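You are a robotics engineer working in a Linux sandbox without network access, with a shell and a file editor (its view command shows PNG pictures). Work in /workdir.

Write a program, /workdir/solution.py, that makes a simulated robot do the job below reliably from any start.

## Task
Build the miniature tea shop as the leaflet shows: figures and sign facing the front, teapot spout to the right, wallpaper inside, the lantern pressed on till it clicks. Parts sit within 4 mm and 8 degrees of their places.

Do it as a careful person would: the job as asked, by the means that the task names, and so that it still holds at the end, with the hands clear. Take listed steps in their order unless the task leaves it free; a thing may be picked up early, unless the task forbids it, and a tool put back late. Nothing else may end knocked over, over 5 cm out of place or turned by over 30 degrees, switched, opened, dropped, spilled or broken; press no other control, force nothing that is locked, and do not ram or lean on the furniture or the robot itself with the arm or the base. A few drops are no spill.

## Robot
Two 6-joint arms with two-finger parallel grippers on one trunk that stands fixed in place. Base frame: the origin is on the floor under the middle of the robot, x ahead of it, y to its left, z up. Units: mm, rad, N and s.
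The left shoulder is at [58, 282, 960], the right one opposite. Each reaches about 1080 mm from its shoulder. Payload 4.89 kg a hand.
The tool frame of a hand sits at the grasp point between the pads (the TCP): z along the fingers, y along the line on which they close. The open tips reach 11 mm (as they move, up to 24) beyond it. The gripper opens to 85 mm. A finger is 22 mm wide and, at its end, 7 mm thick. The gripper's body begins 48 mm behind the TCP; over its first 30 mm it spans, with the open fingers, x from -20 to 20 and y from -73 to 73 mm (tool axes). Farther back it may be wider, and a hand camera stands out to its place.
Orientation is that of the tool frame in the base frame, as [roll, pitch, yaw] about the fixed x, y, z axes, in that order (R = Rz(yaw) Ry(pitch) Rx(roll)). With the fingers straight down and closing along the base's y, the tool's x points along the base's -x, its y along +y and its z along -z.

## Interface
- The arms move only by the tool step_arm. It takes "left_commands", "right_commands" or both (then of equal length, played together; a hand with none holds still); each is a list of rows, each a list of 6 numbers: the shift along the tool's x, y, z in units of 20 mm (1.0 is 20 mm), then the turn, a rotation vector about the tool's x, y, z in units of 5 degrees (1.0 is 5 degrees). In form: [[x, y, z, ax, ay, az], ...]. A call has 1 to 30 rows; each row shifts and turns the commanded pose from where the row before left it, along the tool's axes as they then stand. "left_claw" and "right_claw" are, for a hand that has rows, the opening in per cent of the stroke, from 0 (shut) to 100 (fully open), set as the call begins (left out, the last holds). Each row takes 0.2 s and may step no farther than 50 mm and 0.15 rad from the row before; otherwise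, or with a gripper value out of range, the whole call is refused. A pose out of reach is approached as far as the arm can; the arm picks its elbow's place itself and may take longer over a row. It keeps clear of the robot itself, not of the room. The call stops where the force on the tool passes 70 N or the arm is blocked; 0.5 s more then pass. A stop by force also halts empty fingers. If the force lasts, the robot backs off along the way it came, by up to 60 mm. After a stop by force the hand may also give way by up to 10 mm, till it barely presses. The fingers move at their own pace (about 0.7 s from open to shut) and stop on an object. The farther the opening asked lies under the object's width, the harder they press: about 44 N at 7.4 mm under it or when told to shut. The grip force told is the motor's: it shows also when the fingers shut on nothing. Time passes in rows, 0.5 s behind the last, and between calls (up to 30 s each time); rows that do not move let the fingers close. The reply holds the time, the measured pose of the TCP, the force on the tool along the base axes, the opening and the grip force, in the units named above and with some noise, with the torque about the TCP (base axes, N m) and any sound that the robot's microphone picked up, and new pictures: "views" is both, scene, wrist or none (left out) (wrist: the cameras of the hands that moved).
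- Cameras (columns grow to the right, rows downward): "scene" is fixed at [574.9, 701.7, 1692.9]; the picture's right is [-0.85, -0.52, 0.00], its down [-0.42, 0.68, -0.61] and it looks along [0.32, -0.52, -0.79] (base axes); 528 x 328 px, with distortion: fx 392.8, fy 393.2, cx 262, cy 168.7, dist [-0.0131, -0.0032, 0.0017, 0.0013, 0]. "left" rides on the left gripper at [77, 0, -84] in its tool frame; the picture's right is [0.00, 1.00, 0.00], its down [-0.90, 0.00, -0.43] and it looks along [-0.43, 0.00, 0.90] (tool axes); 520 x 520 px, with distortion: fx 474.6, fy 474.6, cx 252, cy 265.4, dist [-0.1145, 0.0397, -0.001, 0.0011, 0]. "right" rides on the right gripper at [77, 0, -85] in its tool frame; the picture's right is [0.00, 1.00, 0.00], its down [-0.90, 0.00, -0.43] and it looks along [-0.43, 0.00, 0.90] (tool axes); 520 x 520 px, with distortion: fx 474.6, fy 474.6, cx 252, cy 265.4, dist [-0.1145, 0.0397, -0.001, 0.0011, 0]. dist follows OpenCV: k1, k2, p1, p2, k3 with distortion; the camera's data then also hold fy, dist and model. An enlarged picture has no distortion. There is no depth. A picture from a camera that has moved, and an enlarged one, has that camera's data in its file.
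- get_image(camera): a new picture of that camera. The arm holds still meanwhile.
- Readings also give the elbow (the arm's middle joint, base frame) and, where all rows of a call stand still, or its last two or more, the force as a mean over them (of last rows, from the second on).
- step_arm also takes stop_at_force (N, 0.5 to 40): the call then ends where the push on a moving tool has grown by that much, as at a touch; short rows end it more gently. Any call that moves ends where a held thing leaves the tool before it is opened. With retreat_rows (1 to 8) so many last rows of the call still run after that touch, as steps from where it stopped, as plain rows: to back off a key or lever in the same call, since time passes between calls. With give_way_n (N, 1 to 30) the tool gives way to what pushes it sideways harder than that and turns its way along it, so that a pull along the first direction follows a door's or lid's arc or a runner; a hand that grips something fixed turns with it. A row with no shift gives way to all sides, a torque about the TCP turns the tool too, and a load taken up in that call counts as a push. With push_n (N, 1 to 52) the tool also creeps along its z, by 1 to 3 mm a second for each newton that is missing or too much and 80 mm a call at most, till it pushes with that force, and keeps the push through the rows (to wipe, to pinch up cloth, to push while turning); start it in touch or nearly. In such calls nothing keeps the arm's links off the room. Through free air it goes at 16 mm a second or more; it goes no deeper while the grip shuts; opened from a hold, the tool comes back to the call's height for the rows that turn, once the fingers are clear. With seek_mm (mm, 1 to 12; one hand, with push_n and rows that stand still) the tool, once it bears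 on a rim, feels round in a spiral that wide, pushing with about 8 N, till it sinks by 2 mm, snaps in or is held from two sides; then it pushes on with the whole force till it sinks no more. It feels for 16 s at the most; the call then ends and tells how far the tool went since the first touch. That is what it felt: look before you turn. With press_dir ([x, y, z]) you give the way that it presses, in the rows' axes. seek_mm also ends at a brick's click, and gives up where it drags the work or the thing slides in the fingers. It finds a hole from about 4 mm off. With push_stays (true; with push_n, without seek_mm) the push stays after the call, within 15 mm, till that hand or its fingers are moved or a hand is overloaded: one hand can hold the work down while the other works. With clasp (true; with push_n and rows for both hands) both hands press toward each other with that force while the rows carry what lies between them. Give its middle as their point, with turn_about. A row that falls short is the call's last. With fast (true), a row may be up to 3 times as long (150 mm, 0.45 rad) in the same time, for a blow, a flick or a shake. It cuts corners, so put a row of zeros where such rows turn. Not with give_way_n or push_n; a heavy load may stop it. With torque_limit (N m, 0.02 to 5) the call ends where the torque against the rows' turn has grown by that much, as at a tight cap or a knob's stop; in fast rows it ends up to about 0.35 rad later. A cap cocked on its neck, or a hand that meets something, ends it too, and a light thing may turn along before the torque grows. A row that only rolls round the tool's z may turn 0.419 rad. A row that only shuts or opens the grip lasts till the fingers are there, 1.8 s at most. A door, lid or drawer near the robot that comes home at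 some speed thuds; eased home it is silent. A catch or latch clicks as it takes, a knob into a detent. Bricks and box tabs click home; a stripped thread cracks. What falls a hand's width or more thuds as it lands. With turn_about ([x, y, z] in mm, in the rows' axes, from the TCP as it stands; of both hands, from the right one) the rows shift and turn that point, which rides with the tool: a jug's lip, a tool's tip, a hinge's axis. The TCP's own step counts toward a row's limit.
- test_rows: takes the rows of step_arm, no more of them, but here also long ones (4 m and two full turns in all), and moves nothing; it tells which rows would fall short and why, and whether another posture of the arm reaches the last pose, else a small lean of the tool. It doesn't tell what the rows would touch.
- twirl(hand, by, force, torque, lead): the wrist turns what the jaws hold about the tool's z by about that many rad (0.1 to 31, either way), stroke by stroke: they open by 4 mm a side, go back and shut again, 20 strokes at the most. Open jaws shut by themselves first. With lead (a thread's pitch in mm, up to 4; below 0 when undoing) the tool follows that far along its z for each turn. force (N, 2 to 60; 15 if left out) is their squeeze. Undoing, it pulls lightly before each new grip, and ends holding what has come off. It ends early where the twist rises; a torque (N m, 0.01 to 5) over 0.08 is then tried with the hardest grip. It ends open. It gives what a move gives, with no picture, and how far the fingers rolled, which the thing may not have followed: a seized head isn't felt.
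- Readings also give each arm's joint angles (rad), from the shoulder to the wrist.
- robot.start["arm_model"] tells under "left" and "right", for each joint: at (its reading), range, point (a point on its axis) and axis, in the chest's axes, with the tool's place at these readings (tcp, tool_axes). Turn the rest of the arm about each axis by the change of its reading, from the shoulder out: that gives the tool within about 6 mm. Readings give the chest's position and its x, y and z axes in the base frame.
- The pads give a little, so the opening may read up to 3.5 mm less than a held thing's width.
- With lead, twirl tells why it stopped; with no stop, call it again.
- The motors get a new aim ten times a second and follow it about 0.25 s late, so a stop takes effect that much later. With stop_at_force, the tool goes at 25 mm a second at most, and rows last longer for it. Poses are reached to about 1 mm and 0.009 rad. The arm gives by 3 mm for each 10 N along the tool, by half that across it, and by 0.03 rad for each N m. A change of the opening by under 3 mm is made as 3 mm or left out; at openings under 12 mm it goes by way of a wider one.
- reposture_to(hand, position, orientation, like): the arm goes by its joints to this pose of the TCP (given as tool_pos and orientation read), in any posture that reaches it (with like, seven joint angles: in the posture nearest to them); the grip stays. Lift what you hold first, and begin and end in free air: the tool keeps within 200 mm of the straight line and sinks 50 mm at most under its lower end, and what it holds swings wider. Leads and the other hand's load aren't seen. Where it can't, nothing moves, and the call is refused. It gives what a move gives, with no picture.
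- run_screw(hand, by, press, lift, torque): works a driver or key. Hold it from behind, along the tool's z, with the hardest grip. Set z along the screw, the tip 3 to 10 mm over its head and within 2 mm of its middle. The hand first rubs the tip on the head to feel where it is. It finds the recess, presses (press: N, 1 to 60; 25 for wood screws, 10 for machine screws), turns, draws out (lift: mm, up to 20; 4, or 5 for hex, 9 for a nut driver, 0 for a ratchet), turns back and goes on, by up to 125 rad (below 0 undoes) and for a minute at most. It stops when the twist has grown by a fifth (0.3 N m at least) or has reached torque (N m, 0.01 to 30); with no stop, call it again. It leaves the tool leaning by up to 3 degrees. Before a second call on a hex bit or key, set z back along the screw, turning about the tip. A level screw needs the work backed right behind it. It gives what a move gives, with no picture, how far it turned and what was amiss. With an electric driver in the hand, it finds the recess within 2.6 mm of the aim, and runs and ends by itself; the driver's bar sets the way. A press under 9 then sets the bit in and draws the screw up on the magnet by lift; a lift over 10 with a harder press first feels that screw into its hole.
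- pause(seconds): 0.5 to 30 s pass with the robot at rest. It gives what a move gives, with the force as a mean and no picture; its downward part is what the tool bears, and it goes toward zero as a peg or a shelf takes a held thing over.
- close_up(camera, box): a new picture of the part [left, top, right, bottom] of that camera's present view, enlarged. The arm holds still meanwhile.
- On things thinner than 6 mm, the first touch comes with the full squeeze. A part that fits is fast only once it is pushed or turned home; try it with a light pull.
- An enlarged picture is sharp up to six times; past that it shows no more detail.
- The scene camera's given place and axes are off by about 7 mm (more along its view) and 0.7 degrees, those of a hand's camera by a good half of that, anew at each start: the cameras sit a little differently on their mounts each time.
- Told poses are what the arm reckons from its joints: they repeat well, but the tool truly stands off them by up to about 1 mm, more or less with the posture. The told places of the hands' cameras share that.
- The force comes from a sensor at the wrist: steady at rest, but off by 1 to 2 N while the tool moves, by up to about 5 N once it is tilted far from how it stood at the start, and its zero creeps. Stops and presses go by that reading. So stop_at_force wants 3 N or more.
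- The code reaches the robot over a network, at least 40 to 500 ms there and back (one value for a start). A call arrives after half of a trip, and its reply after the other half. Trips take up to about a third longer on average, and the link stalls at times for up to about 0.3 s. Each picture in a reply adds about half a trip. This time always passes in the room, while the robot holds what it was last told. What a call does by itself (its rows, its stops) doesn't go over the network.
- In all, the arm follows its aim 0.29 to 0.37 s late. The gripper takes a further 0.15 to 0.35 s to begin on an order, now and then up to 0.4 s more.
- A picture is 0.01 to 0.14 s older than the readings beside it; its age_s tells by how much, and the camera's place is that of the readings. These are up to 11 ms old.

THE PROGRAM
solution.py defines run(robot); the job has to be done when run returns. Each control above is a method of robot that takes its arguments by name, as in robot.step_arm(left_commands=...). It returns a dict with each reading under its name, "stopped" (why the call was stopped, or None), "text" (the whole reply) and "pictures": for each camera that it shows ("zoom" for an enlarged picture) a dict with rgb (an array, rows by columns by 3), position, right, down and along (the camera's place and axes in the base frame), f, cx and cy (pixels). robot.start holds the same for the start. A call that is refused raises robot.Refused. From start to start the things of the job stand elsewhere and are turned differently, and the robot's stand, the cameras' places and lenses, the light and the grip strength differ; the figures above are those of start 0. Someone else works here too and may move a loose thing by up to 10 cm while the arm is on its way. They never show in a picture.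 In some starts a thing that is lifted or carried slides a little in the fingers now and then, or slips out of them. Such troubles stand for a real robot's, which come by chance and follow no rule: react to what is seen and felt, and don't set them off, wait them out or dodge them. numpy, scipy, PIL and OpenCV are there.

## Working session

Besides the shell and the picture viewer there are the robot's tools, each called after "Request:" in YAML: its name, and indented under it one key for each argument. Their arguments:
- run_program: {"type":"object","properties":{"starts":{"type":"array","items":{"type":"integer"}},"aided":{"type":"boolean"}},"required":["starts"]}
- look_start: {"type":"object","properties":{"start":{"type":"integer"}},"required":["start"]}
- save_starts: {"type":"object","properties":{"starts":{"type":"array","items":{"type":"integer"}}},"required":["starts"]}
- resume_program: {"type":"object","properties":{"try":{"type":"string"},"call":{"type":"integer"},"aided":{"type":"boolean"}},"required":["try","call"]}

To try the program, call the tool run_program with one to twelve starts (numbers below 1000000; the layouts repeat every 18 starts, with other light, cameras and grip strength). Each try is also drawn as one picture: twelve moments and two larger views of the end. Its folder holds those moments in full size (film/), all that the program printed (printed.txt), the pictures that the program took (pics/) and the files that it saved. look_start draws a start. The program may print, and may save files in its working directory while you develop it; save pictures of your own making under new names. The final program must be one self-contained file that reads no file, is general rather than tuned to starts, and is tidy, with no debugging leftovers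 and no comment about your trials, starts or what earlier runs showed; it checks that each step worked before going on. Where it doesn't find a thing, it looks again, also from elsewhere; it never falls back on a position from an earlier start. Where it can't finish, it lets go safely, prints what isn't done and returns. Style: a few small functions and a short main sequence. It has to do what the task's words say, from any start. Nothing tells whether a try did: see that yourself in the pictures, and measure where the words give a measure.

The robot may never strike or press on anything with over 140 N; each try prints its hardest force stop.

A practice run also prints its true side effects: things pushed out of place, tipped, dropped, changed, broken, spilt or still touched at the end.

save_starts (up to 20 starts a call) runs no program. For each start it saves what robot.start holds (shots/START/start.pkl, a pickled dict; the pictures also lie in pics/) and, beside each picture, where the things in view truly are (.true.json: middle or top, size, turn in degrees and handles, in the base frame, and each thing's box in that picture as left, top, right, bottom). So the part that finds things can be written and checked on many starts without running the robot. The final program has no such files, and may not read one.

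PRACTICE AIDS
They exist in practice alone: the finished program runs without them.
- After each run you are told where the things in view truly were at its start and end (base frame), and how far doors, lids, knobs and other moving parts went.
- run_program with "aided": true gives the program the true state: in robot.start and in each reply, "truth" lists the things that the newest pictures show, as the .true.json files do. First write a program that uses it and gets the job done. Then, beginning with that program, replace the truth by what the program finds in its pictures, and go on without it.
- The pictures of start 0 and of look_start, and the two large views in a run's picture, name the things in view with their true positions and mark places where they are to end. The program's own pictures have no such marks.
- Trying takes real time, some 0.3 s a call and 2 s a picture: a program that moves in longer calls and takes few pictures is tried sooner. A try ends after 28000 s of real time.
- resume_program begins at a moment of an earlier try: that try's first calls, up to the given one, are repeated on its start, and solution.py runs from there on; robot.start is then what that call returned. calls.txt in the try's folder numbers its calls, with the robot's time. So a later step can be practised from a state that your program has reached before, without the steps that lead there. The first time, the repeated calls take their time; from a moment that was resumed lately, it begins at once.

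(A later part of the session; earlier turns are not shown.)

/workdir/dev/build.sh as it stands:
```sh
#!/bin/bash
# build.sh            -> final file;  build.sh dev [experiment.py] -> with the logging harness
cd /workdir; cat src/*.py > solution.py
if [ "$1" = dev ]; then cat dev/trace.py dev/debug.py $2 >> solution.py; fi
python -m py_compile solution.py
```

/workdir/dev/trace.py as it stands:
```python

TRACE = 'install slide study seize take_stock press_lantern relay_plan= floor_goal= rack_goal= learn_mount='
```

```bash
cd /workdir; sed -n 381,760p src/50_shop.py
```

```text
        arm.go(plan.away(arm.aim, HOVER - 20))

    def deliver(self, load, plan, goal, support=None, engage=0.0, berth=0.0):
        """Brings the load to the goal, which lies on the table or on a support."""
        arm, seat = plan.arm, support and inv(support.at) @ goal
        hover = support.at @ place(y=-berth) @ seat if support else goal
        self.travel(arm, raised(hover @ inv(load.held), engage + 24), load)
        for again in range(5):
            if support:
                goal = self.inspect(arm, load, support, again) @ seat
            arrived = holds(plan) and self.lower(arm, load, goal, engage)
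            if not holds(plan):
                raise Trouble(f'the {load.thing.kind} slipped out of the fingers')
            if arrived:
                return
            arm.lift((goal @ inv(load.held) - arm.aim)[2, 3] + engage + 25, step=4)
        raise Trouble(f'the {load.thing.kind} does not go into its place')

    def put_back(self, load, plan):
        """Returns a load to where it was taken from; failing that, sets it down under the hand."""
        thing, arm = load.thing, plan.arm
        try:
            self.deliver(load, plan, thing.at, thing.base, RACK_SLOT if thing.base else 0)
        except Trouble:
            if still_holds(plan):
                arm.lift(-3 * HOVER, step=5, stop_at_force=5)
        thing.lose(arm.tool @ load.held)
        self.let_go(plan)

    def trace(self, thing, arm):
        """Finds out just how a thing lies that the arm has left."""
        with suppress(Blocked):
            self.travel(arm, raised(arm.aim, 100))
        thing.lose(thing.at)
        self.hunt(thing)
        if not thing.known:
            raise Trouble(f'the {thing.kind} is not where it was put')

    def confirm(self, thing, arm):
        """Makes sure that a thing stands where it was put: at a glance if it is round, else from several sides."""
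        meant = thing.local
        if lean_of(meant) > 45 or thing.base is self.rack:
            return self.trace(thing, arm)
        if SYMMETRY[thing.kind] or not (self.refit(thing, [arm.look()]) and sits(thing.kind, thing.local, meant)):
            thing.local = meant
            self.study(thing)
        if thing.base:
            if not sits(thing.kind, thing.local, meant):
                thing.lose(thing.at)
                raise Trouble(f'the {thing.kind} does not sit right')
            thing.local = meant

    def carry(self, thing, plan, step=None):
        """Moves a thing by a plan, to a spot on the table or into a step's seat."""
        support, load = step and self.support(step), None
        seat = inv(support.at) @ plan.goal if step else plan.goal
        self.seize(thing, plan)
        try:
            load = self.take(thing, plan)
            self.deliver(load, plan, plan.goal, *((support, step.engage, step.berth) if step else ()))
        except Trouble:
            if still_holds(plan) and load:
                self.put_back(load, plan)
            else:
                thing.lose(plan.arm.tool @ inv(plan.grip))
                self.let_go(plan)
            raise
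        self.let_go(plan)
        thing.local, thing.base = seat, support
        self.confirm(thing, plan.arm)

    # ---- making room and getting within reach

    def free_places(self, thing, keep_off):
        """Places on the table with room for the thing and the fingers, each with a cost."""
        taken, places = [footprint(other) for other in self.others(thing)] + list(keep_off), []
        yaws = [yaw_of(thing.at), *range(0, SYMMETRY[thing.kind], 45)]
        shapes = [footprint(Thing(thing.kind, place(yaw=yaw))) for yaw in yaws]
        widened = [[outline_of(shape, margin=margin) for margin in (10, 16, 24, 32)] for shape in shapes]
        radius, low, high = np.linalg.norm(widened[0][-1], axis=1).max(), self.table.min(0), self.table.max(0)
        for spot in np.float32(list(product(np.arange(low[0], high[0], 15), np.arange(low[1], high[1], 15)))):
            gaps = [distance_to(other, spot) for other in taken]
            if distance_to(self.table, spot) > -12 or min(gaps) < 25:
                continue
            around = [other for other, gap in zip(taken, gaps) if gap < radius]
            for yaw, shape, wider in zip(yaws, shapes, widened):
                room = sum(not any(overlap(outline + spot, other) for other in around) for outline in wider)
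                if room and max(distance_to(self.table, spot + corner / 2) for corner in shape[::len(shape) // 4]) < 5:
                    cost = np.linalg.norm(spot - thing.at[:2, 3]) / 300 + 0.1 * (yaw != yaws[0]) - 0.4 * room
                    places.append((cost, place(*spot, TABLE, yaw)))
        return places

    def relay_plan(self, thing, step=None, keep_off=()):
        """A plan that puts a thing on a free spot; with a step, one from where it can be taken to its seat."""
        before, after = Terrain(self.others()), Terrain(self.others(thing))
        seat, arms = step and self.support(step).at @ step.seat, [self.nearest_arm(thing.at[:2, 3])]
        if step:
            arms.append(min(self.arms, key=lambda arm: reach_cost(arm, thing.kind, seat)))

        def handiness(entry):
            return entry[0] + max(0, max(np.linalg.norm(arm.base - entry[1][:2, 3]) for arm in arms) - 860) / 40

        for _, goal in sorted(self.free_places(thing, keep_off), key=handiness)[:400:3]:
            plan = best_plan(self.arms, thing, goal, before, after)
            onward = plan and step and best_plan(self.arms, Thing(thing.kind, plan.goal), seat, after, after, step.rise)
            if plan and (not step or onward and onward.cost < ROUGH):
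                return plan
        raise Trouble(f'there is no way to move the {thing.kind}')

    def rests(self, thing, terrain):
        """Groups of places where a fallen thing could be put down, the upright first; and if they are in the rack."""
        kind, taken = thing.kind, [footprint(other) for other in self.others(thing)]

        def unhandiness(spot):
            room = min(90, 70 - distance_to(self.table, spot), *(distance_to(other, spot) for other in taken))
            arm = self.nearest_arm(self.rack.at[:2, 3] if kind in SLOTS else spot)
            return (max(0, np.linalg.norm(arm.base - spot) - 760) / 50 + np.linalg.norm(spot - thing.middle[:2]) / 400
                    - room / 25)

        grid = np.array(list(product(*(np.arange(*ends, 25) for ends in AREA))))
        spots = sorted((spot for spot in grid if distance_to(self.table, spot) < -15), key=unhandiness)[:12]
        attitudes = [(place(), range(0, 360, 30))] + list(product(LYING, ([90], [270], [0], [180])))
        for racked, (attitude, yaws) in product((True, False), attitudes):
            if racked and kind in SLOTS and abs(attitude[2, 1]) < 0.5:
                stands = [self.rack.at @ place(x, y, 0, yaw) for x, y in SLOTS[kind] for yaw in yaws if yaw in ALONG]
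            elif not racked and (kind not in SLOTS or lean_of(attitude)):
                stands = [place(*spot, TABLE, yaw) for spot in spots for yaw in yaws]
            else:
                continue
            goals = np.reshape(stands, (-1, 4, 4)) @ resting(kind, attitude)
            yield raised(goals[terrain.depths(goals, cage(kind))[2] < 1], -RACK_SLOT * racked), racked

    def rescue_plan(self, thing):
        """The first of the fewest moves that stand a fallen thing up: a plan, and a step if it goes into the rack."""
        def cheapest(goals, racked):
            step = Step(thing.kind, None, RACK_SLOT, on='rack') if racked else None
            plans = [(turning_plan(options, goals, terrain), cost, first) for options, cost, first in starts]
            return min(((place(8) @ plan.goal, cost + plan.cost - 2 * racked, first or (plan, step))
                        for plan, cost, first in plans if plan), key=lambda route: route[1], default=None)

        terrain, routes = Terrain(self.others(thing)), [(thing.at, 0, None)]
        stand, *rests = self.rests(thing, terrain)
        while any(routes):
            starts = [(pickups(self.arms, Thing(thing.kind, at), terrain), *way) for at, *way in filter(None, routes)]
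            done = cheapest(*stand)
            if done:
                return done[2]
            routes = [cheapest(*rest) for rest in rests]
            rests = [rest for rest, route in zip(rests, routes) if not route]
        return None

    def stand_up(self):
        """Sets upright what has fallen, beginning with the uppermost thing that the fingers can get at."""
        for _ in range(8):
            fallen = sorted((thing for thing in self.loose() if thing.fallen), key=lambda thing: -thing.middle[2])
            if not fallen:
                return
            for thing in fallen:
                rescue = self.rescue_plan(thing)
                if rescue:
                    self.carry(thing, *rescue)
                    break
            else:
                self.shove(fallen[0])
        raise Trouble('not all that has fallen stays upright')

    def shove(self, thing):
        """Pushes a thing with the shut finger tips to where it can be picked up."""
        arm, start, shift = shoving_plan(self.arms, thing, self.others(thing))
        self.park(self.partner(arm))
        self.travel(arm, raised(start, 30), opening=0)
        if not arm.go(start, step=5, stop_at_force=5):
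            arm.go(shift @ start, step=5, stop_at_force=5)
            thing.at = shift @ thing.at
        self.trace(thing, arm)

    def slide(self, slab, handle, goal):
        """Clears the way, then draws the floor or the rack over the table by something fixed in it."""
        if footprint_shift(slab, goal) < 8:
            return
        lane = swept(slab, goal, 10)
        for thing in self.loose():
            if not thing.base and overlap(footprint(thing), lane):
                self.orient(thing)
                self.carry(thing, self.relay_plan(thing, keep_off=[lane]))
        plan = best_plan(self.arms, handle, goal @ inv(slab.at) @ handle.at, Terrain(self.others()), Terrain([]))
        if not plan:
            raise Trouble(f'there is no grip to draw the {slab.kind} by')
        self.seize(handle, plan)
        arm, start = plan.arm, plan.arm.tool
        arm.follow([at @ inv(slab.at) @ arm.aim for at in stages(slab.at, goal, 30)[1:]], stop_at_force=25)
        slab.at = upright(arm.tool @ inv(start) @ slab.at, slab.at[2, 3])
        self.let_go(plan)
        self.study(slab)
        if footprint_shift(slab, goal) > 15:
            raise Trouble(f'the {slab.kind} did not come along')

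    def wall_cost(self, rack, floor):
        """How hard it is to bring the remaining walls from the rack to the floor, with those at these places."""
        return sum(3 * reach_cost(self.left, step.kind, rack @ place(x, y, -RACK_SLOT), floor @ step.seat)
                   for step, (_, x, y) in list(zip(WALLS, RACKED))[3 - len(self.loose('long wall', 'short wall')):])

    def floor_goal(self):
        """The place for the floor that has all seats within reach, with the least to be cleared away."""
        loose = [(footprint(thing), 4 if thing.kind == 'awning' else 1) for thing in self.loose() if not thing.base]
        drawn = place(-110) @ self.rack.at
        rack, rack_lane = footprint(self.rack), swept(self.rack, drawn, 5)
        gap = min(6, min(distance_to(a, corner) for a, b in permutations([rack, footprint(self.floor)])
                         for corner in b) - 1)
        best = (np.inf, self.floor.at)
        for x, y, turn in product(range(0, -221, -10), range(-120, 121, 15), (0, -14, 14, -28, 28)):
            moved, stays = Thing('floor', place(x, y) @ self.floor.at @ place(yaw=turn)), x == y == turn == 0
            shape, lane = footprint(moved), swept(self.floor, moved.at, 10)
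            if not stays and (overlap(swept(self.floor, moved.at, gap), rack)
                              or lane[:, 0].min() < self.table[:, 0].min() - 10):
                continue
            cost = 3 * overlap(shape, rack_lane) + (not stays) * (
                1 + np.hypot(x, y) / 300 + abs(turn) / 30 + sum(n for other, n in loose if overlap(other, lane)))
            for step in FURNISHINGS:
                beyond = np.linalg.norm(self.right.base - (moved.at @ step.seat)[:2, 3]) - 890
                cost += min(1.5, (max(beyond, 0) / 130) ** 2)
            if cost < best[0]:
                cost += self.wall_cost(drawn, moved.at) + 3 * reach_cost(self.left, 'awning', moved.at @ AWNING.seat)
            if cost < best[0]:
                best = (cost, moved.at)
        return best[1]

    def rack_goal(self):
        """The place for the rack that has the walls within reach."""
        best = (np.inf, self.rack.at)
        for x, y in product(range(0, -171, -10), range(-30, 91, 15)):
            goal, stays = place(x, y) @ self.rack.at, x == y == 0
            if not stays and overlap(swept(self.rack, goal, 5), footprint(self.floor)):
                continue
            blocked = any(overlap(swept(self.rack, goal, 10), footprint(thing)) for thing in self.loose('awning'))
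            cost = (not stays) * (1 + np.hypot(x, y) / 300 + 3 * blocked)
            cost += self.wall_cost(goal, self.floor.at)
            if cost < best[0]:
                best = (cost, goal)
        return best[1]

    # ---- the steps

    def fetch_floor(self):
        self.slide(self.floor, self.floor, self.floor_goal())

    def move_rack(self, goal=None):
        self.slide(self.rack, self.loose('sign')[0], self.rack_goal() if goal is None else goal)

    def direct_plan(self, thing, step):
        after = Terrain(self.others(thing))
        plan = best_plan(self.arms, thing, self.support(step).at @ step.seat,
                         after if lean_of(thing.at) > 2 else Terrain(self.others()), after, step.rise)
        return plan if plan and plan.cost < ROUGH else None

    def install(self, step):
        thing, support = self.loose(step.kind)[0], self.support(step)
        self.orient(thing)
        if not (thing.base is support and sits(thing.kind, thing.local, step.seat)):
            if thing.base is self.rack and not self.direct_plan(thing, step):
                self.move_rack()
            elif not self.direct_plan(thing, step):
                self.carry(thing, self.relay_plan(thing, step))
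            plan = self.direct_plan(thing, step)
            if not plan:
                raise Trouble(f'there is no grip that brings the {thing.kind} to its seat')
            for arm in self.arms:
                arm.heard.clear()
            self.carry(thing, plan, step)
        if step.kind == 'lantern':
            self.press_lantern(thing)
        self.fitted[step] = thing

    def build_up_to(self, last):
        """Does a step, and before it any earlier one that has come undone."""
        for step in STEPS[:STEPS.index(last) + 1]:
            if step not in self.fitted:
                self.install(step)

    def complete(self, last):
        self.build_up_to(last)
        self.check_shop()

    def press_lantern(self, lantern):
        """Presses on the lantern's cap with the shut finger tips, harder and harder, till it clicks."""
        cap = apply(lantern.at, (0, 0, 28))
        poses = np.array([hand_pose(*cap, yaw, tilt) @ place(-9 * np.sign(tilt), 0, -tip_reach(0))
                          for tilt in TILTS for yaw in range(0, 360, 20)])
        costs = [Terrain(self.others()).costs(arm, raised(poses, 4), (0,)) + np.arange(len(poses)) / 30
                 for arm in self.arms]
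        side, index = np.unravel_index(np.argmin(costs), np.shape(costs))
        arm, pose = self.arms[side], poses[index]
        self.park(self.partner(arm))
        self.travel(arm, raised(pose, 30), opening=0)
        arm.go(raised(pose, -3), step=3, stop_at_force=5)
        for force in (15, 25, 35, 45, 52):
            if not self.clicked:
                arm.press(force)
        arm.lift(HOVER, step=10)
        if not self.clicked:
            raise Trouble('the lantern did not click')

    @property
    def clicked(self):
        return any(word in sound for arm in self.arms for sound in arm.heard for word in ('snap', 'click'))

    def withdraw(self):
        """Takes the hands up from the work and aside; one may have to wait for the other."""
        for arm in self.arms:
            if arm.tool[2, 3] < TABLE + 200:
                arm.lift(HOVER, step=15)
        for arm in self.arms * 2:
            with suppress(Trouble):
                self.park(arm)

    def attempt(self, action, *arguments):
        """Does one part of the job; after a mishap it looks the table over and begins that part again."""
        for tries_left in reversed(range(TRIES)):
            try:
                if tries_left < TRIES - 1 and self.table is not None:
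                    self.review()
                return action(*arguments)
            except Trouble as trouble:
                print(f'Mishap: {trouble}.')
                self.withdraw()
                if not tries_left:
                    raise


def holds(plan):
    return plan.width - 4.5 < plan.arm.opening < plan.width + 3


def still_holds(plan):
    plan.arm.send([STILL])
    return holds(plan)


def sits(kind, at, meant, shift=3.0, angle=5.0):
    """Whether a thing's foot is within the shift, and its turn and lean are within the angle, of what is meant."""
    off, foot = inv(meant) @ at, foot_of(kind)
    turn = wrap(yaw_of(off), SYMMETRY[kind]) if SYMMETRY[kind] else 0
    off = off @ place(yaw=turn - yaw_of(off))
    return np.linalg.norm(apply(off, foot) - foot, axis=1).max() < shift and max(abs(turn), lean_of(off)) < angle


def build(shop):
    shop.attempt(shop.survey)
    shop.attempt(shop.fetch_floor)
    for step in FURNISHINGS:
        shop.attempt(shop.build_up_to, step)
    shop.attempt(shop.complete, FURNISHINGS[-1])
    shop.attempt(shop.take_stock)
    rack_home = shop.rack.at
    shop.attempt(shop.move_rack)
    for step in WALLS:
        shop.attempt(shop.build_up_to, step)
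    shop.attempt(shop.move_rack, rack_home)
    shop.attempt(shop.build_up_to, AWNING)
    shop.attempt(shop.complete, SIGN)


def run(robot):
    shop = Workshop(robot)
    try:
        build(shop)
    except Trouble as trouble:
        print(f'Stopped: {trouble}. Not fitted: {", ".join(thing.kind for thing in shop.loose())}.')
    shop.withdraw()
```

```bash
cd /workdir; cat dev/debug.py dev/e7.py dev/sum.py dev/ed.py; cat dev/t30.py dev/t39.py
```

```text
# ======== dev harness ========
import pickle, sys, time, traceback, copy, os, warnings; warnings.simplefilter("ignore")
np.set_printoptions(suppress=True, precision=1, linewidth=220)
_log = open('log.txt', 'w')
_S = dict(calls=0, pics=[], shop=None, depth=0, truth=None, t=0)
def LOG(*a):
    print(f"[{_S['calls']}|{_S['t']:.0f}]" + ' ' * _S['depth'], *a, file=_log, flush=True)
def _fmt(v):
    if isinstance(v, Thing): return f'{v.kind}{_fmt(v.at) if v.known else None}'
    if isinstance(v, Load): return 'L' + str(np.r_[v.held[:3, 3]].round(1))
    if isinstance(v, Arm): return v.name
    if isinstance(v, Step): return v.kind
    if isinstance(v, Plan):
        g = Rotation.from_matrix((v.grip @ DOWN)[:3, :3]).as_euler('xyz', degrees=True)
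        return f'Plan({v.cost:.1f} {v.arm.name} w{v.width} yaw{g[2]:.0f} tilt{-g[1]:.0f} x{v.grip[0,3]:.0f} ->{_fmt(v.goal)})'
    if isinstance(v, np.ndarray) and v.shape == (4, 4): return f'({v[0,3]:.1f},{v[1,3]:.1f},{v[2,3]:.1f},{yaw_of(v):.1f})'
    if isinstance(v, (list, tuple)): return '[' + ','.join(_fmt(x) for x in v[:22]) + ']'
    if isinstance(v, (float, np.floating)): return f'{v:.2f}'
    if isinstance(v, (View, Terrain, Eye, Workshop)): return type(v).__name__[0]
    if isinstance(v, np.ndarray) and v.size > 6: return 'arr'
    return str(v)
class _Robot:
    def __init__(s, r): s.r, s.start, s.Refused = r, r.start, r.Refused
    def __getattr__(s, n):
        f = getattr(s.r, n)
        def g(**k):
            r = f(**k); _S['calls'] += 1; _S['t'] = r.get('time_s', _S['t'])
            if r.get('truth'): _S['tr'] = r['truth']
            if r.get('pictures'): _S['truth'] = r.get('truth'); _S['pic'] = list(r['pictures'].values())[0]
            odd = [l for l in r['text'].split('\n') if l and not l.startswith(('left', 'right', 'time', 'chest'))]
            h = 'left' if 'left_commands' in k else 'right'
            extra = {a: b for a, b in k.items() if 'commands' not in a and a != 'press_dir'}
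            if n == 'step_arm' and (r['stopped'] or odd or 'push_n' in k or extra.get(h + '_claw') == 0):
                tail = [l for l in r['text'].split('\n') if l and not l.startswith(('left', 'right', 'time', 'chest'))]
                LOG('  ~', h, extra, 'pos', r[h + '_tool_pos'], 'F', r[h + '_force'], 'T', r[h + '_wrist_torque'], 'open', r[h + '_opening'], ' | '.join(tail).replace('the commanded pose', 'cp').replace('the force on the tool changed by as much as was asked; cp now lies on the row\'s line, as far along as the tool got', 'touch')[:260])
            return r
        return g
def _trace(owner, name, result=True):
    f = getattr(owner, name) if owner else globals()[name]
    def g(*a, **k):
        args = [x for x in a if not isinstance(x, Workshop)]
        if result != 'only': LOG(name, *map(_fmt, args), *[f'{x}={_fmt(y)}' for x, y in k.items()])
        _S['depth'] += 1
        try: r = f(*a, **k)
        except Trouble as e:
            if not getattr(e, 'seen', 0): LOG('!! TROUBLE', e); e.seen = 1
            raise
        finally: _S['depth'] -= 1
        if result == 'only': LOG(name, *map(_fmt, args), '=', _fmt(r))
        elif result and r is not None: LOG(' =', _fmt(r))
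        return r
    if owner: setattr(owner, name, g)
    else: globals()[name] = g
for _n in TRACE.split():
    if hasattr(Workshop, _n.rstrip('=')): _trace(Workshop, _n.rstrip('='), 'only' if _n.endswith('=') else True)
    elif _n.rstrip('=') in globals(): _trace(None, _n.rstrip('='), 'only' if _n.endswith('=') else True)
_look = Arm.look
def _look2(arm):
    v = _look(arm); shop = _S['shop']; fr = sys._getframe(1); names = []
    while fr and len(names) < 8: names.append(fr.f_code.co_name); fr = fr.f_back
    names = [n for n in names if n not in ('g', '<listcomp>')]
    pic = dict(_S['pic']); pic['rgb'] = cv2.imencode('.png', pic['rgb'])[1]
    pickle.dump(dict(pic=pic, hand=arm.name, tool=arm.tool, opening=arm.opening, mount=arm.eye.mount, cast=arm.eye.cast, by=names, truth=_S['truth'], calls=_S['calls'],
                     things=[(t.kind, t.at, t.pieces is not MODELS[t.kind]) for t in shop.others()]), open(f'v{len(_S["pics"]):03d}.pkl', 'wb'))
    LOG(f'  pic v{len(_S["pics"]):03d}', arm.name, names[0]); _S['pics'].append(1)
    _check_truth(shop)
    return v
Arm.look = _look2
_init = Workshop.__init__
def _init2(shop, robot):
    _init(shop, robot); _S['shop'] = shop
Workshop.__init__ = _init2
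def _checkpoint(shop, name):
    ix = lambda t: shop.things.index(t) if t in shop.things else None
    pickle.dump(dict(things=[(t.kind, t.local, ix(t.base)) for t in shop.things], fitted=[ix(t) for t in shop.fitted.values()], steps=[STEPS.index(s) for s in shop.fitted], table=shop.table,
                     eyes=[(a.eye.mount, a.eye.cast) for a in shop.arms], calls=_S['calls']), open(f'ck_{name}.pkl', 'wb'))
    LOG('checkpoint', name)
def _restore(robot, f):
    shop, c = Workshop(robot), pickle.load(open(f, 'rb'))
    for t, (k, local, base) in zip(shop.things, c['things']): t.local, t.base = local, None if base is None else shop.things[base]
    shop.fitted, shop.table = {STEPS[k]: shop.things[i] for k, i in zip(c.get('steps', range(99)), c['fitted'])}, c['table']
    for a, e in zip(shop.arms, c['eyes']): a.eye.mount, a.eye.cast = e
    _S['calls'] = c['calls']
    for a in shop.arms: a.swing = max(a.swing, (shop.table[:, 1] * a.side).max() + 225)
    return shop
_KIND={'shop floor':'floor','tea urn':'urn','cat figure':'cat','frog figure':'frog','rabbit figure':'rabbit','striped awning':'awning','shop sign':'sign','slotted wall block':'rack'}
def _kind(t):
    k = t['name'].replace('miniature ', '').replace('small ', ''); return _KIND.get(k, k)
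def _mid(kind, at):
    p = apply(at, corners_of(kind)); return (p.min(0) + p.max(0)) / 2
def _true_off(kind, at):
    c = [t for t in _S['truth'] or [] if _kind(t) == kind]
    if not c: return None
    t = min(c, key=lambda t: np.linalg.norm(_mid(kind, at) - t['centre']))
    return np.r_[t['centre'] - _mid(kind, at), wrap(t['yaw'] - yaw_of(at), SYMMETRY[kind] or 1e-3), t['tilt']]
def _check_truth(shop):
    for th in shop.others():
        if th is _S.get('carried') or shop.table is None or th.kind in ('stool', 'short wall') and sum(_kind(t) == th.kind for t in _S['truth'] or []) < 2: continue
        o = _true_off(th.kind, th.at)
        if o is not None and (abs(o[:3]).max() > 9 or o[4] > 5):
            if np.abs(_S.setdefault('told', {}).get(id(th), 0) - o).max() > 6: LOG('MOVED', _fmt(th), o)
            _S['told'][id(th)] = o
_take = Workshop.take
def _take2(shop, thing, plan):
    _S['carried'] = thing; return _take(shop, thing, plan)
Workshop.take = _take2
_confirm = Workshop.confirm
def _confirm2(shop, thing, arm):
    _S['carried'] = None; meant = thing.at
    try: _confirm(shop, thing, arm)
    finally: LOG('  placed', thing.kind, 'true-meant', _true_off(thing.kind, meant))
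Workshop.confirm = _confirm2
_sits = sits
def sits(kind, at, meant, *a):
    r = _sits(kind, at, meant, *a)
    if not a: LOG('  sits', kind, r, untwist(inv(meant) @ at))
    return r
_inspect, _locate, _in_hand = Workshop.inspect, Workshop.locate, Workshop.in_hand
def _spy(f, store):
    def g(*a, **k):
        fit0, out = globals()['fit'], []
        def spy(*a, **k): out.append(fit0(*a, **k)); return out[-1]
        globals()['fit'] = spy
        try: r = f(*a, **k)
        finally: globals()['fit'] = fit0; _S.setdefault(store, []).append(round(max(o[1] for o in out), 2))
        _S[store + 'r'] = _S.get(store + 'r', []) + [r]
        return r
    return g
Workshop.locate, Workshop.in_hand = _spy(_locate, 'loc'), _spy(_in_hand, 'inh')
def _inspect2(shop, arm, load, support, aside):
    old, oldheld, before = load.seen, load.held, support.at; _S.update(loc=[], inh=[], inhr=[])
    at = _inspect(shop, arm, load, support, aside)
    own = [] if load.thing.kind in SUNK else ['SLID' if load.seen is not old else 'still', untwist(inv(old) @ _S['inhr'][0])]
    LOG('  inspect', support.kind, untwist(inv(before) @ at), f"{(_S['loc'] or [0])[0]:.2f}", *own,
        *(['aside', untwist(inv(oldheld) @ load.held), _S['loc'][1:]] if len(_S['loc']) > 1 else []), _S['inh'], 'true', _true_off(load.thing.kind, arm.tool @ load.held))
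    return at
Workshop.inspect = _inspect2
_lower = Workshop.lower
def _lower2(shop, arm, load, goal, engage):
    r = _lower(shop, arm, load, goal, engage); LOG('  lowered', load.thing.kind, r, untwist(inv(goal) @ arm.tool @ load.held)); return r
Workshop.lower = _lower2
_fu = fit_upright
def fit_upright(*a, **k):
    r = _fu(*a, **k); _S['merit'] = r.merit
    if sys._getframe(1).f_code.co_name == 'check_shop': LOG('  checked', a[1].kind, f'm{r.merit:.2f}', untwist(inv(a[2]) @ r.at)[[0, 1, 5]], len(a[0]))
    return r
_far = fit_any_way_round
def fit_any_way_round(sights, thing, *a):
    r = _far(sights, thing, *a)
    if sys._getframe(1).f_code.co_name in ('study', 'take_stock'): LOG('  way', thing.kind, f'm{r.merit:.2f}', untwist(inv(a[0]) @ r.at)[[0, 1, 5]], len(sights))
    return r
_refit = Workshop.refit
def _refit2(shop, thing, views):
    b = thing.at; r = _refit(shop, thing, views); d = untwist(inv(b) @ thing.at)
    if len(views) == 1 or not r or thing.kind == 'rack' or abs(d).max() > 3: LOG('  refit', _fmt(thing), f"m{_S['merit']:.2f} d{d[[0, 1, 5]]}" + ('' if r else ' FAILED'))
    return r
Workshop.refit = _refit2
_install = Workshop.install
def _install2(shop, step):
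    _checkpoint(shop, len(shop.fitted)); return _install(shop, step)
Workshop.install = _install2
_survey = Workshop.survey
def _survey2(shop):
    _survey(shop); _checkpoint(shop, 's'); LOG('mounts', *[untwist(a.eye.mount).round(2).tolist() for a in shop.arms]); LOG(_fmt(shop.things))
Workshop.survey = _survey2
_hunt, _ff = Workshop.hunt, fit_fallen
def fit_fallen(views, kind, known, area, *g):
    t0 = time.time(); r = _ff(views, kind, known, area, *g)
    LOG('  fallen?', kind, f'm{r.merit:.2f} n{r.count}', Thing(kind, r.at).middle, 'up', r.at[2, :3] * 10, 'lean', round(lean_of(r.at)), 'true', _true_off(kind, r.at), len(views), f'{time.time() - t0:.0f}s')
    return r
def _hunt2(shop, thing):
    _S['carried'] = thing; LOG('hunt', thing.kind, apply(thing.clue, middle_of(thing.kind))); _checkpoint(shop, f"h{_S['calls']}"); _hunt(shop, thing)
    LOG('  hunted', _fmt(thing), thing.base and thing.base.kind, 'fallen' * thing.fallen); _S['carried'] = None
Workshop.hunt = _hunt2
_rp = Workshop.rescue_plan
def _eul(p): g = Rotation.from_matrix((p @ DOWN)[:3, :3]).as_euler('xyz', degrees=True); return f'y{g[2]:.0f}t{-g[1]:.0f}r{g[0]:.0f}'
def _rp2(shop, thing):
    _checkpoint(shop, f"r{_S['calls']}")
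    r = _rp(shop, thing)
    if not r: return LOG('  rescue NONE')
    p, st = r
    LOG('  rescue', f'{p.arm.name} w{p.width} c{p.cost:.1f} {_eul(thing.at @ p.grip)}>{_eul(p.goal @ p.grip)}', _fmt(p.goal), 'up', p.goal[2, :3], 'R' if st else ''); return p, st
Workshop.rescue_plan = _rp2
_sp = shoving_plan
def shoving_plan(*a):
    r = _sp(*a); LOG('  rescue shove', r[0].name, _fmt(r[1]), _eul(r[1]), r[2][:2, 3]); return r
INJECT = {}
_travel = Workshop.travel
def _travel2(shop, arm, goal, load=None, opening=None):
    if not (load and INJECT.get(load.thing.kind) and load.thing not in _S.setdefault('dropped', [])): return _travel(shop, arm, goal, load, opening)
    _S['dropped'].append(load.thing); part = INJECT[load.thing.kind].pop(0)
    def follow(poses, **k):
        del arm.follow; n = max(1, min(len(poses) - 1, int(part * len(poses))))
        s = arm.follow(poses[:n])
        if s: return s
        arm.follow(poses[n:n + 4], opening=arm.opening + 16); arm.grip(0)
        LOG('INJECTED DROP', load.thing.kind, _fmt(arm.tool)); return 'injected drop'
    arm.follow = follow
    return _travel(shop, arm, goal, load, opening)
Workshop.travel = _travel2
_run = run
def run(robot):
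    t0 = time.time()
    try: (globals().get('experiment') or _run)(_Robot(robot))
    except Exception:
        LOG(traceback.format_exc()); print(traceback.format_exc()[-500:])
    LOG('end; real', round(time.time() - t0))
def _resume(robot, *cks):
    def gap(ck):
        run, name = ck.split(':'); c = pickle.load(open(f'/workdir/runs/{run}/ck_{name}.pkl', 'rb'))['calls']
        t = [float(l.split()[1]) for l in open(f'/workdir/runs/{run}/calls.txt') if l.split()[0] == str(c)]
        return abs(t[0] - robot.start['time_s'])
    ck = min(cks, key=gap); LOG('resumed', ck, gap(ck))
    return _restore(robot, '/workdir/runs/%s/ck_%s.pkl' % tuple(ck.split(':'))), ck
def experiment(robot):
    r = np.random.default_rng(int(abs(robot.start['left_tool_pos'][0]) * 10) + int(robot.start['pictures']['left']['f'] * 10))
    u = lambda n=1: list(r.uniform(0.2, 1, n))
    if r.random() < 0.3: INJECT['long wall'] = u()
    INJECT['short wall'] = u(2); INJECT[str(r.choice(['awning', 'sign']))] = u()
    if r.random() < 0.4: INJECT[str(r.choice(['counter', 'dresser']))] = u()
    LOG('INJECTED plan', {k: np.round(v, 2).tolist() for k, v in INJECT.items()}); globals()['TRIES'] = 5
    _run(robot)
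import sys,glob,re
# sum.py RUNPREFIX... : only the odd lines of the logs
def nums(s): return [float(x) for x in re.findall(r'-?\d+\.?\d*',s)]
for pre in sys.argv[1:]:
  for d in sorted(glob.glob(f'/workdir/runs/{pre}*')):
    print('==',d.split('/')[-1]); cur=''; seen=None
    for l in open(d+'/log.txt'):
        l=re.sub(r' +',' ',l.rstrip()); l=re.sub(r'\.0\b','',l); l=re.sub(r'(\d)\.(?=[ \]])',r'\1',l); b=l.split('] ',1)[-1]; show=False
        if b.startswith(('install','slide','press_l')): cur=b.split('(')[0].replace('install ','')
        if 'TROUBLE' in b or b.startswith(('end;','take_stock','Traceback','MOVED','INJECTED','fallen?','hunted','rescue')) or 'Error' in b: show=True
        elif b.startswith('~'):
            if 'seek_mm' in b: show=True; l=l.split('~')[0]+'seek '+(re.search(r'touch: (\[.*?\])',b) or [0,'?'])[1]+b.split('):')[-1][:28]
            elif 'heard' in b: show=True; l=l.split('~')[0]+re.search(r'\{.*?\}',b)[0]+' '+b[b.index('heard'):][:40]
            elif 'stopped' in b and 'touch' not in b: show=True; l=l.split('~')[0]+b[b.index('stopped'):][:80]
        elif b.startswith('refit'):
            m=float(re.search(r' m(\d\.?\d*)',b)[1]); dd=nums(b.split(' d[')[1]); show=m<.22 or max(map(abs,dd[:2]))>2.2 or abs(dd[2])>3.5
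        elif b.startswith('inspect'):
            n=nums(b); show='SLID' in b or n[6]<.6 or max(map(abs,n[:3]))>2.2 or 'aside' in b and max(map(abs,nums(b.split('aside')[1])[:6]))>1.6
        elif b.startswith('way'): n=nums(b); show=n[0]<.22 or max(map(abs,n[1:3]))>3.5 or abs(n[3])>5 or n[4]<3
        elif b.startswith('sits'): show='False' in b
        elif b.startswith('placed'): n=nums(b.split('meant')[1]); show=len(n)==5 and (n.__setitem__(2,n[2]+3*('cake' in b)) or max(map(abs,n[:3]))>2.9 or abs(n[3])>3.5 or n[4]>1)
        elif b.startswith('lowered'): show='False' in b or abs(nums(b)[2])>1.9
        if show: print(f'{cur}:',l[:200])
def sub(f,a,b):
    s=open(f).read(); assert s.count(a)==1,(f,a,s.count(a)); open(f,'w').write(s.replace(a,b))
def between(f,a,b,new):
    s=open(f).read(); i=s.index(a); j=s.index(b,i); open(f,'w').write(s[:i]+new+s[j:])
H,M,V,Q,A,P,S,D=['/workdir/src/'+n+'.py' for n in '00_head 10_models 20_vision 25_search 30_arm 40_plan 50_shop'.split()]+['/workdir/dev/debug.py']
import glob
def _find(a):
    fs=[f for f in sorted(glob.glob('/workdir/src/*.py')) for _ in range(open(f).read().count(a))]
    if len(fs)!=1: print('EDIT FAILED',len(fs),repr(a[:90])); return None
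    return fs[0]
def rep(a,b):
    f=_find(a)
    if f: sub(f,a,b)
def span(a,b,new):
    f=_find(a)
    if f: between(f,a,b,new)
from t import *
import t8
def shop_from(run,ck):
    s=Workshop(t8.rob); c=load(f'{run_dir(run)}/ck_{ck}.pkl')
    for t,(k,local,base) in zip(s.things,c['things']): t.local,t.base=local,None if base is None else s.things[base]
    s.fitted,s.table={STEPS[k]:s.things[i] for k,i in zip(c.get('steps',range(99)),c['fitted'])},c['table']
    for a in s.arms: a.swing=max(a.swing,(s.table[:,1]*a.side).max()+225)
    return s
def eul(p): g=Rotation.from_matrix((p@DOWN)[:3,:3]).as_euler('xyz',degrees=True); return f'y{g[2]:.0f}t{-g[1]:.0f}r{g[0]:.0f}'
def rescue(s,th):
    if os.environ.get("NO"): return ""
    out=[];t0=time.time()
    for _ in range(6):
        if not th.fallen: break
        r=s.rescue_plan(th)
        if not r:
            try: a,p,sh=shoving_plan(s.arms,th,s.others(th))
            except Trouble: out.append('NONE'); break
            out.append(f'shove {a.name[0]} {eul(p)} {sh[:2,3].round()}'); th.local=sh@th.local; continue
        p,st=r
        out.append(f'{p.arm.name[0]}w{p.width} c{p.cost:.1f} {eul(th.at@p.grip)}>{eul(p.goal@p.grip)} up{p.goal[2,:3].round().astype(int)}'+('R' if st else '')); out[-1]=out[-1].replace('-0','0').replace('r0','')
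        th.local=p.goal
        if st and lean_of(p.goal)<1: th.base=s.rack; th.at=p.goal
    return ' | '.join(out)+f' {time.time()-t0:.0f}s'
if __name__=='__main__':
  r=np.random.default_rng(int(sys.argv[1])); done=[]
  for n in sys.argv[2:]:
    n=int(n)
    for att in (place(roll=90),place(pitch=90),place(pitch=180)):
        run=['021_start72','021_start79','021_start84','021_start89'][r.integers(4)]; s=shop_from(run,n); th=s.loose(STEPS[n].kind)[0]; th.lose(); T=Terrain(s.others())
        if th.kind in SUNK and att[2,2]<-.5 or att[2,2]<-.5 and th.kind in ROLLING+('bush','lamp post'): continue
        while 1:
            at=place(r.uniform(680,980),r.uniform(-300,400) if n<15 else r.uniform(0,450),TABLE,r.uniform(0,360))@resting(th.kind,att)
            if T.depths(at[None],cage(th.kind))[1,0]<1: break
        th.local=at; pickle.dump((run,n,at),open(f'/tmp/case_{sys.argv[1]}_{len(done)}.pkl','wb')); done.append(1); print(len(done)-1,th.kind,at[2,:3].round().astype(int),at[:2,3].round(),rescue(s,th),flush=True)
from t30 import *
for a in sys.argv[1:]:
    run,ck=a.split(':'); s=shop_from(run if '_' in run else '026_start'+run,ck); th=[t for t in s.loose() if t.fallen][0]
    print(a,th.kind,th.at[2,:3].round(1),rescue(s,th),flush=True)
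```

```bash
cd /workdir; for s in 150 153 161; do echo == $s; tail -n 8 runs/029_start$s/log.txt | cut -c1-220; ls runs/029_start$s | grep ck_ | tail -3; tail -n 3 runs/029_start$s/printed.txt | cut -c1-200; done
```

```text
== 150
[226|628]    fallen? counter m0.34 n1355 [ 975.2 -151.1  756. ] up [ -0. -10.   1.] lean 84 true [ 3.5  0.5 -1.6  0.4 86. ] 4 38s
[229|656]    pic v064 right views_of
[231|661]    pic v065 right views_of
[233|668]    pic v066 right views_of
[235|670]    pic v067 right views_of
[235|670]    fallen? counter m0.36 n3726 [ 975.3 -151.1  755.5] up [ 0.  10.   0.8] lean 86 true [ 3.4  0.5 -1.2  0.4 86. ] 8 39s
[235|670]    hunted counter(959.3,-163.0,754.0,126.6) None fallen
[235|670] checkpoint r235
ck_h217.pkl
ck_r235.pkl
ck_s.pkl
Mishap: the right hand was stopped on its way (injected drop).
== 153
[234|705]    pic v060 right views_of
[236|711]    pic v061 right views_of
[238|715]    pic v062 right views_of
[238|715]    fallen? dresser m0.47 n626 [ 727.9 -245.5  752.4] up [-0.1 10.  -0. ] lean 90 true [  0.1  -0.5  -0.4 179.9  90. ] 4 26s
[241|740]    pic v063 right views_of
[243|746]    pic v064 right views_of
[245|752]    pic v065 right views_of
[247|756]    pic v066 right views_of
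ck_2.pkl
ck_h229.pkl
ck_s.pkl
Mishap: the right hand was stopped on its way (injected drop).
== 161
[223|640]    fallen? counter m0.38 n1462 [845.8 -84.  754.9] up [-0.  10.   0.9] lean 85 true [-1.8 -2.3 -0.5 -0.  86. ] 4 42s
[226|668]    pic v064 right views_of
[228|674]    pic v065 right views_of
[230|680]    pic v066 right views_of
[232|683]    pic v067 right views_of
[232|683]    fallen? counter m0.34 n3472 [844.9 -84.3 755.1] up [ 0.  10.   0.9] lean 85 true [-0.9 -2.  -0.7  0.1 86. ] 8 40s
[232|683]    hunted counter(842.9,-64.5,753.4,5.9) None fallen
[232|683] checkpoint r232
ck_h214.pkl
ck_r232.pkl
ck_s.pkl
Mishap: the right hand was stopped on its way (stopped in row 16 (right hand): the held thing left the tool; the commanded pose is now the measured one).
```

```bash
cd /workdir/dev; bash build.sh; cat t.py | head -30; /usr/bin/time -v python t39.py 029_start150:r235 029_start161:r232 2>&1 | egrep "029|Maximum|Elapsed|Error|error"
```

```text
import sys, pickle, glob, time
from types import SimpleNamespace as NS
src=''.join(open(f).read() for f in sorted(glob.glob('/workdir/src/*.py')))
import os, tempfile; _d=tempfile.mkdtemp(); open(_d+'/sol.py','w').write(src); sys.path.insert(0,_d)
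import sol
from sol import *
np.set_printoptions(suppress=True,precision=2,linewidth=200)
def load(f): return pickle.load(open(f,'rb'))
def toolof(r,h):
    a=np.degrees(r[h+'_orientation']); return place(*r[h+'_tool_pos'],a[2],a[1],a[0])
def oldview(f,eye=None):
    p=load(f); h=p['hand']; return View(p,eye or Eye(),toolof(p['reading'],h),p['reading'][h+'_opening'])
KIND={'shop floor':'floor','tea urn':'urn','cat figure':'cat','frog figure':'frog','rabbit figure':'rabbit','long wall':'long wall','short wall':'short wall','striped awning':'awning','shop sign':'sign','slotted wall block':'rack'}
def truth_things(truth):
    out=[]
    for t in truth:
        k=t['name'].replace('miniature ','').replace('small ',''); k=KIND.get(k,k)
        if k not in MODELS: continue
        z=762 if k in('floor','rack') else t['foot_top_z'][0]
        out.append(Thing(k,place(*t['centre'][:2],z,t['yaw'])))
    return out
def draw(view,things,behind=False,colour=(0,255,255),im=None,s=2):
    if im is None: im=cv2.resize(np.clip(view.rgb,0,255).astype(np.uint8)[...,::-1],None,fx=s,fy=s,interpolation=cv2.INTER_CUBIC)
    for t in things:
        own=outlines(view,t.pieces,t.at)
        if not own: continue
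        oth=scenery(view,[o for o in things if o is not t],behind)
        for p in edge_marks(view,own,oth)[1]:
            cv2.circle(im,tuple(int(round(v)) for v in (p+.5)*s-.5),0,colour,-1)
    return im
```

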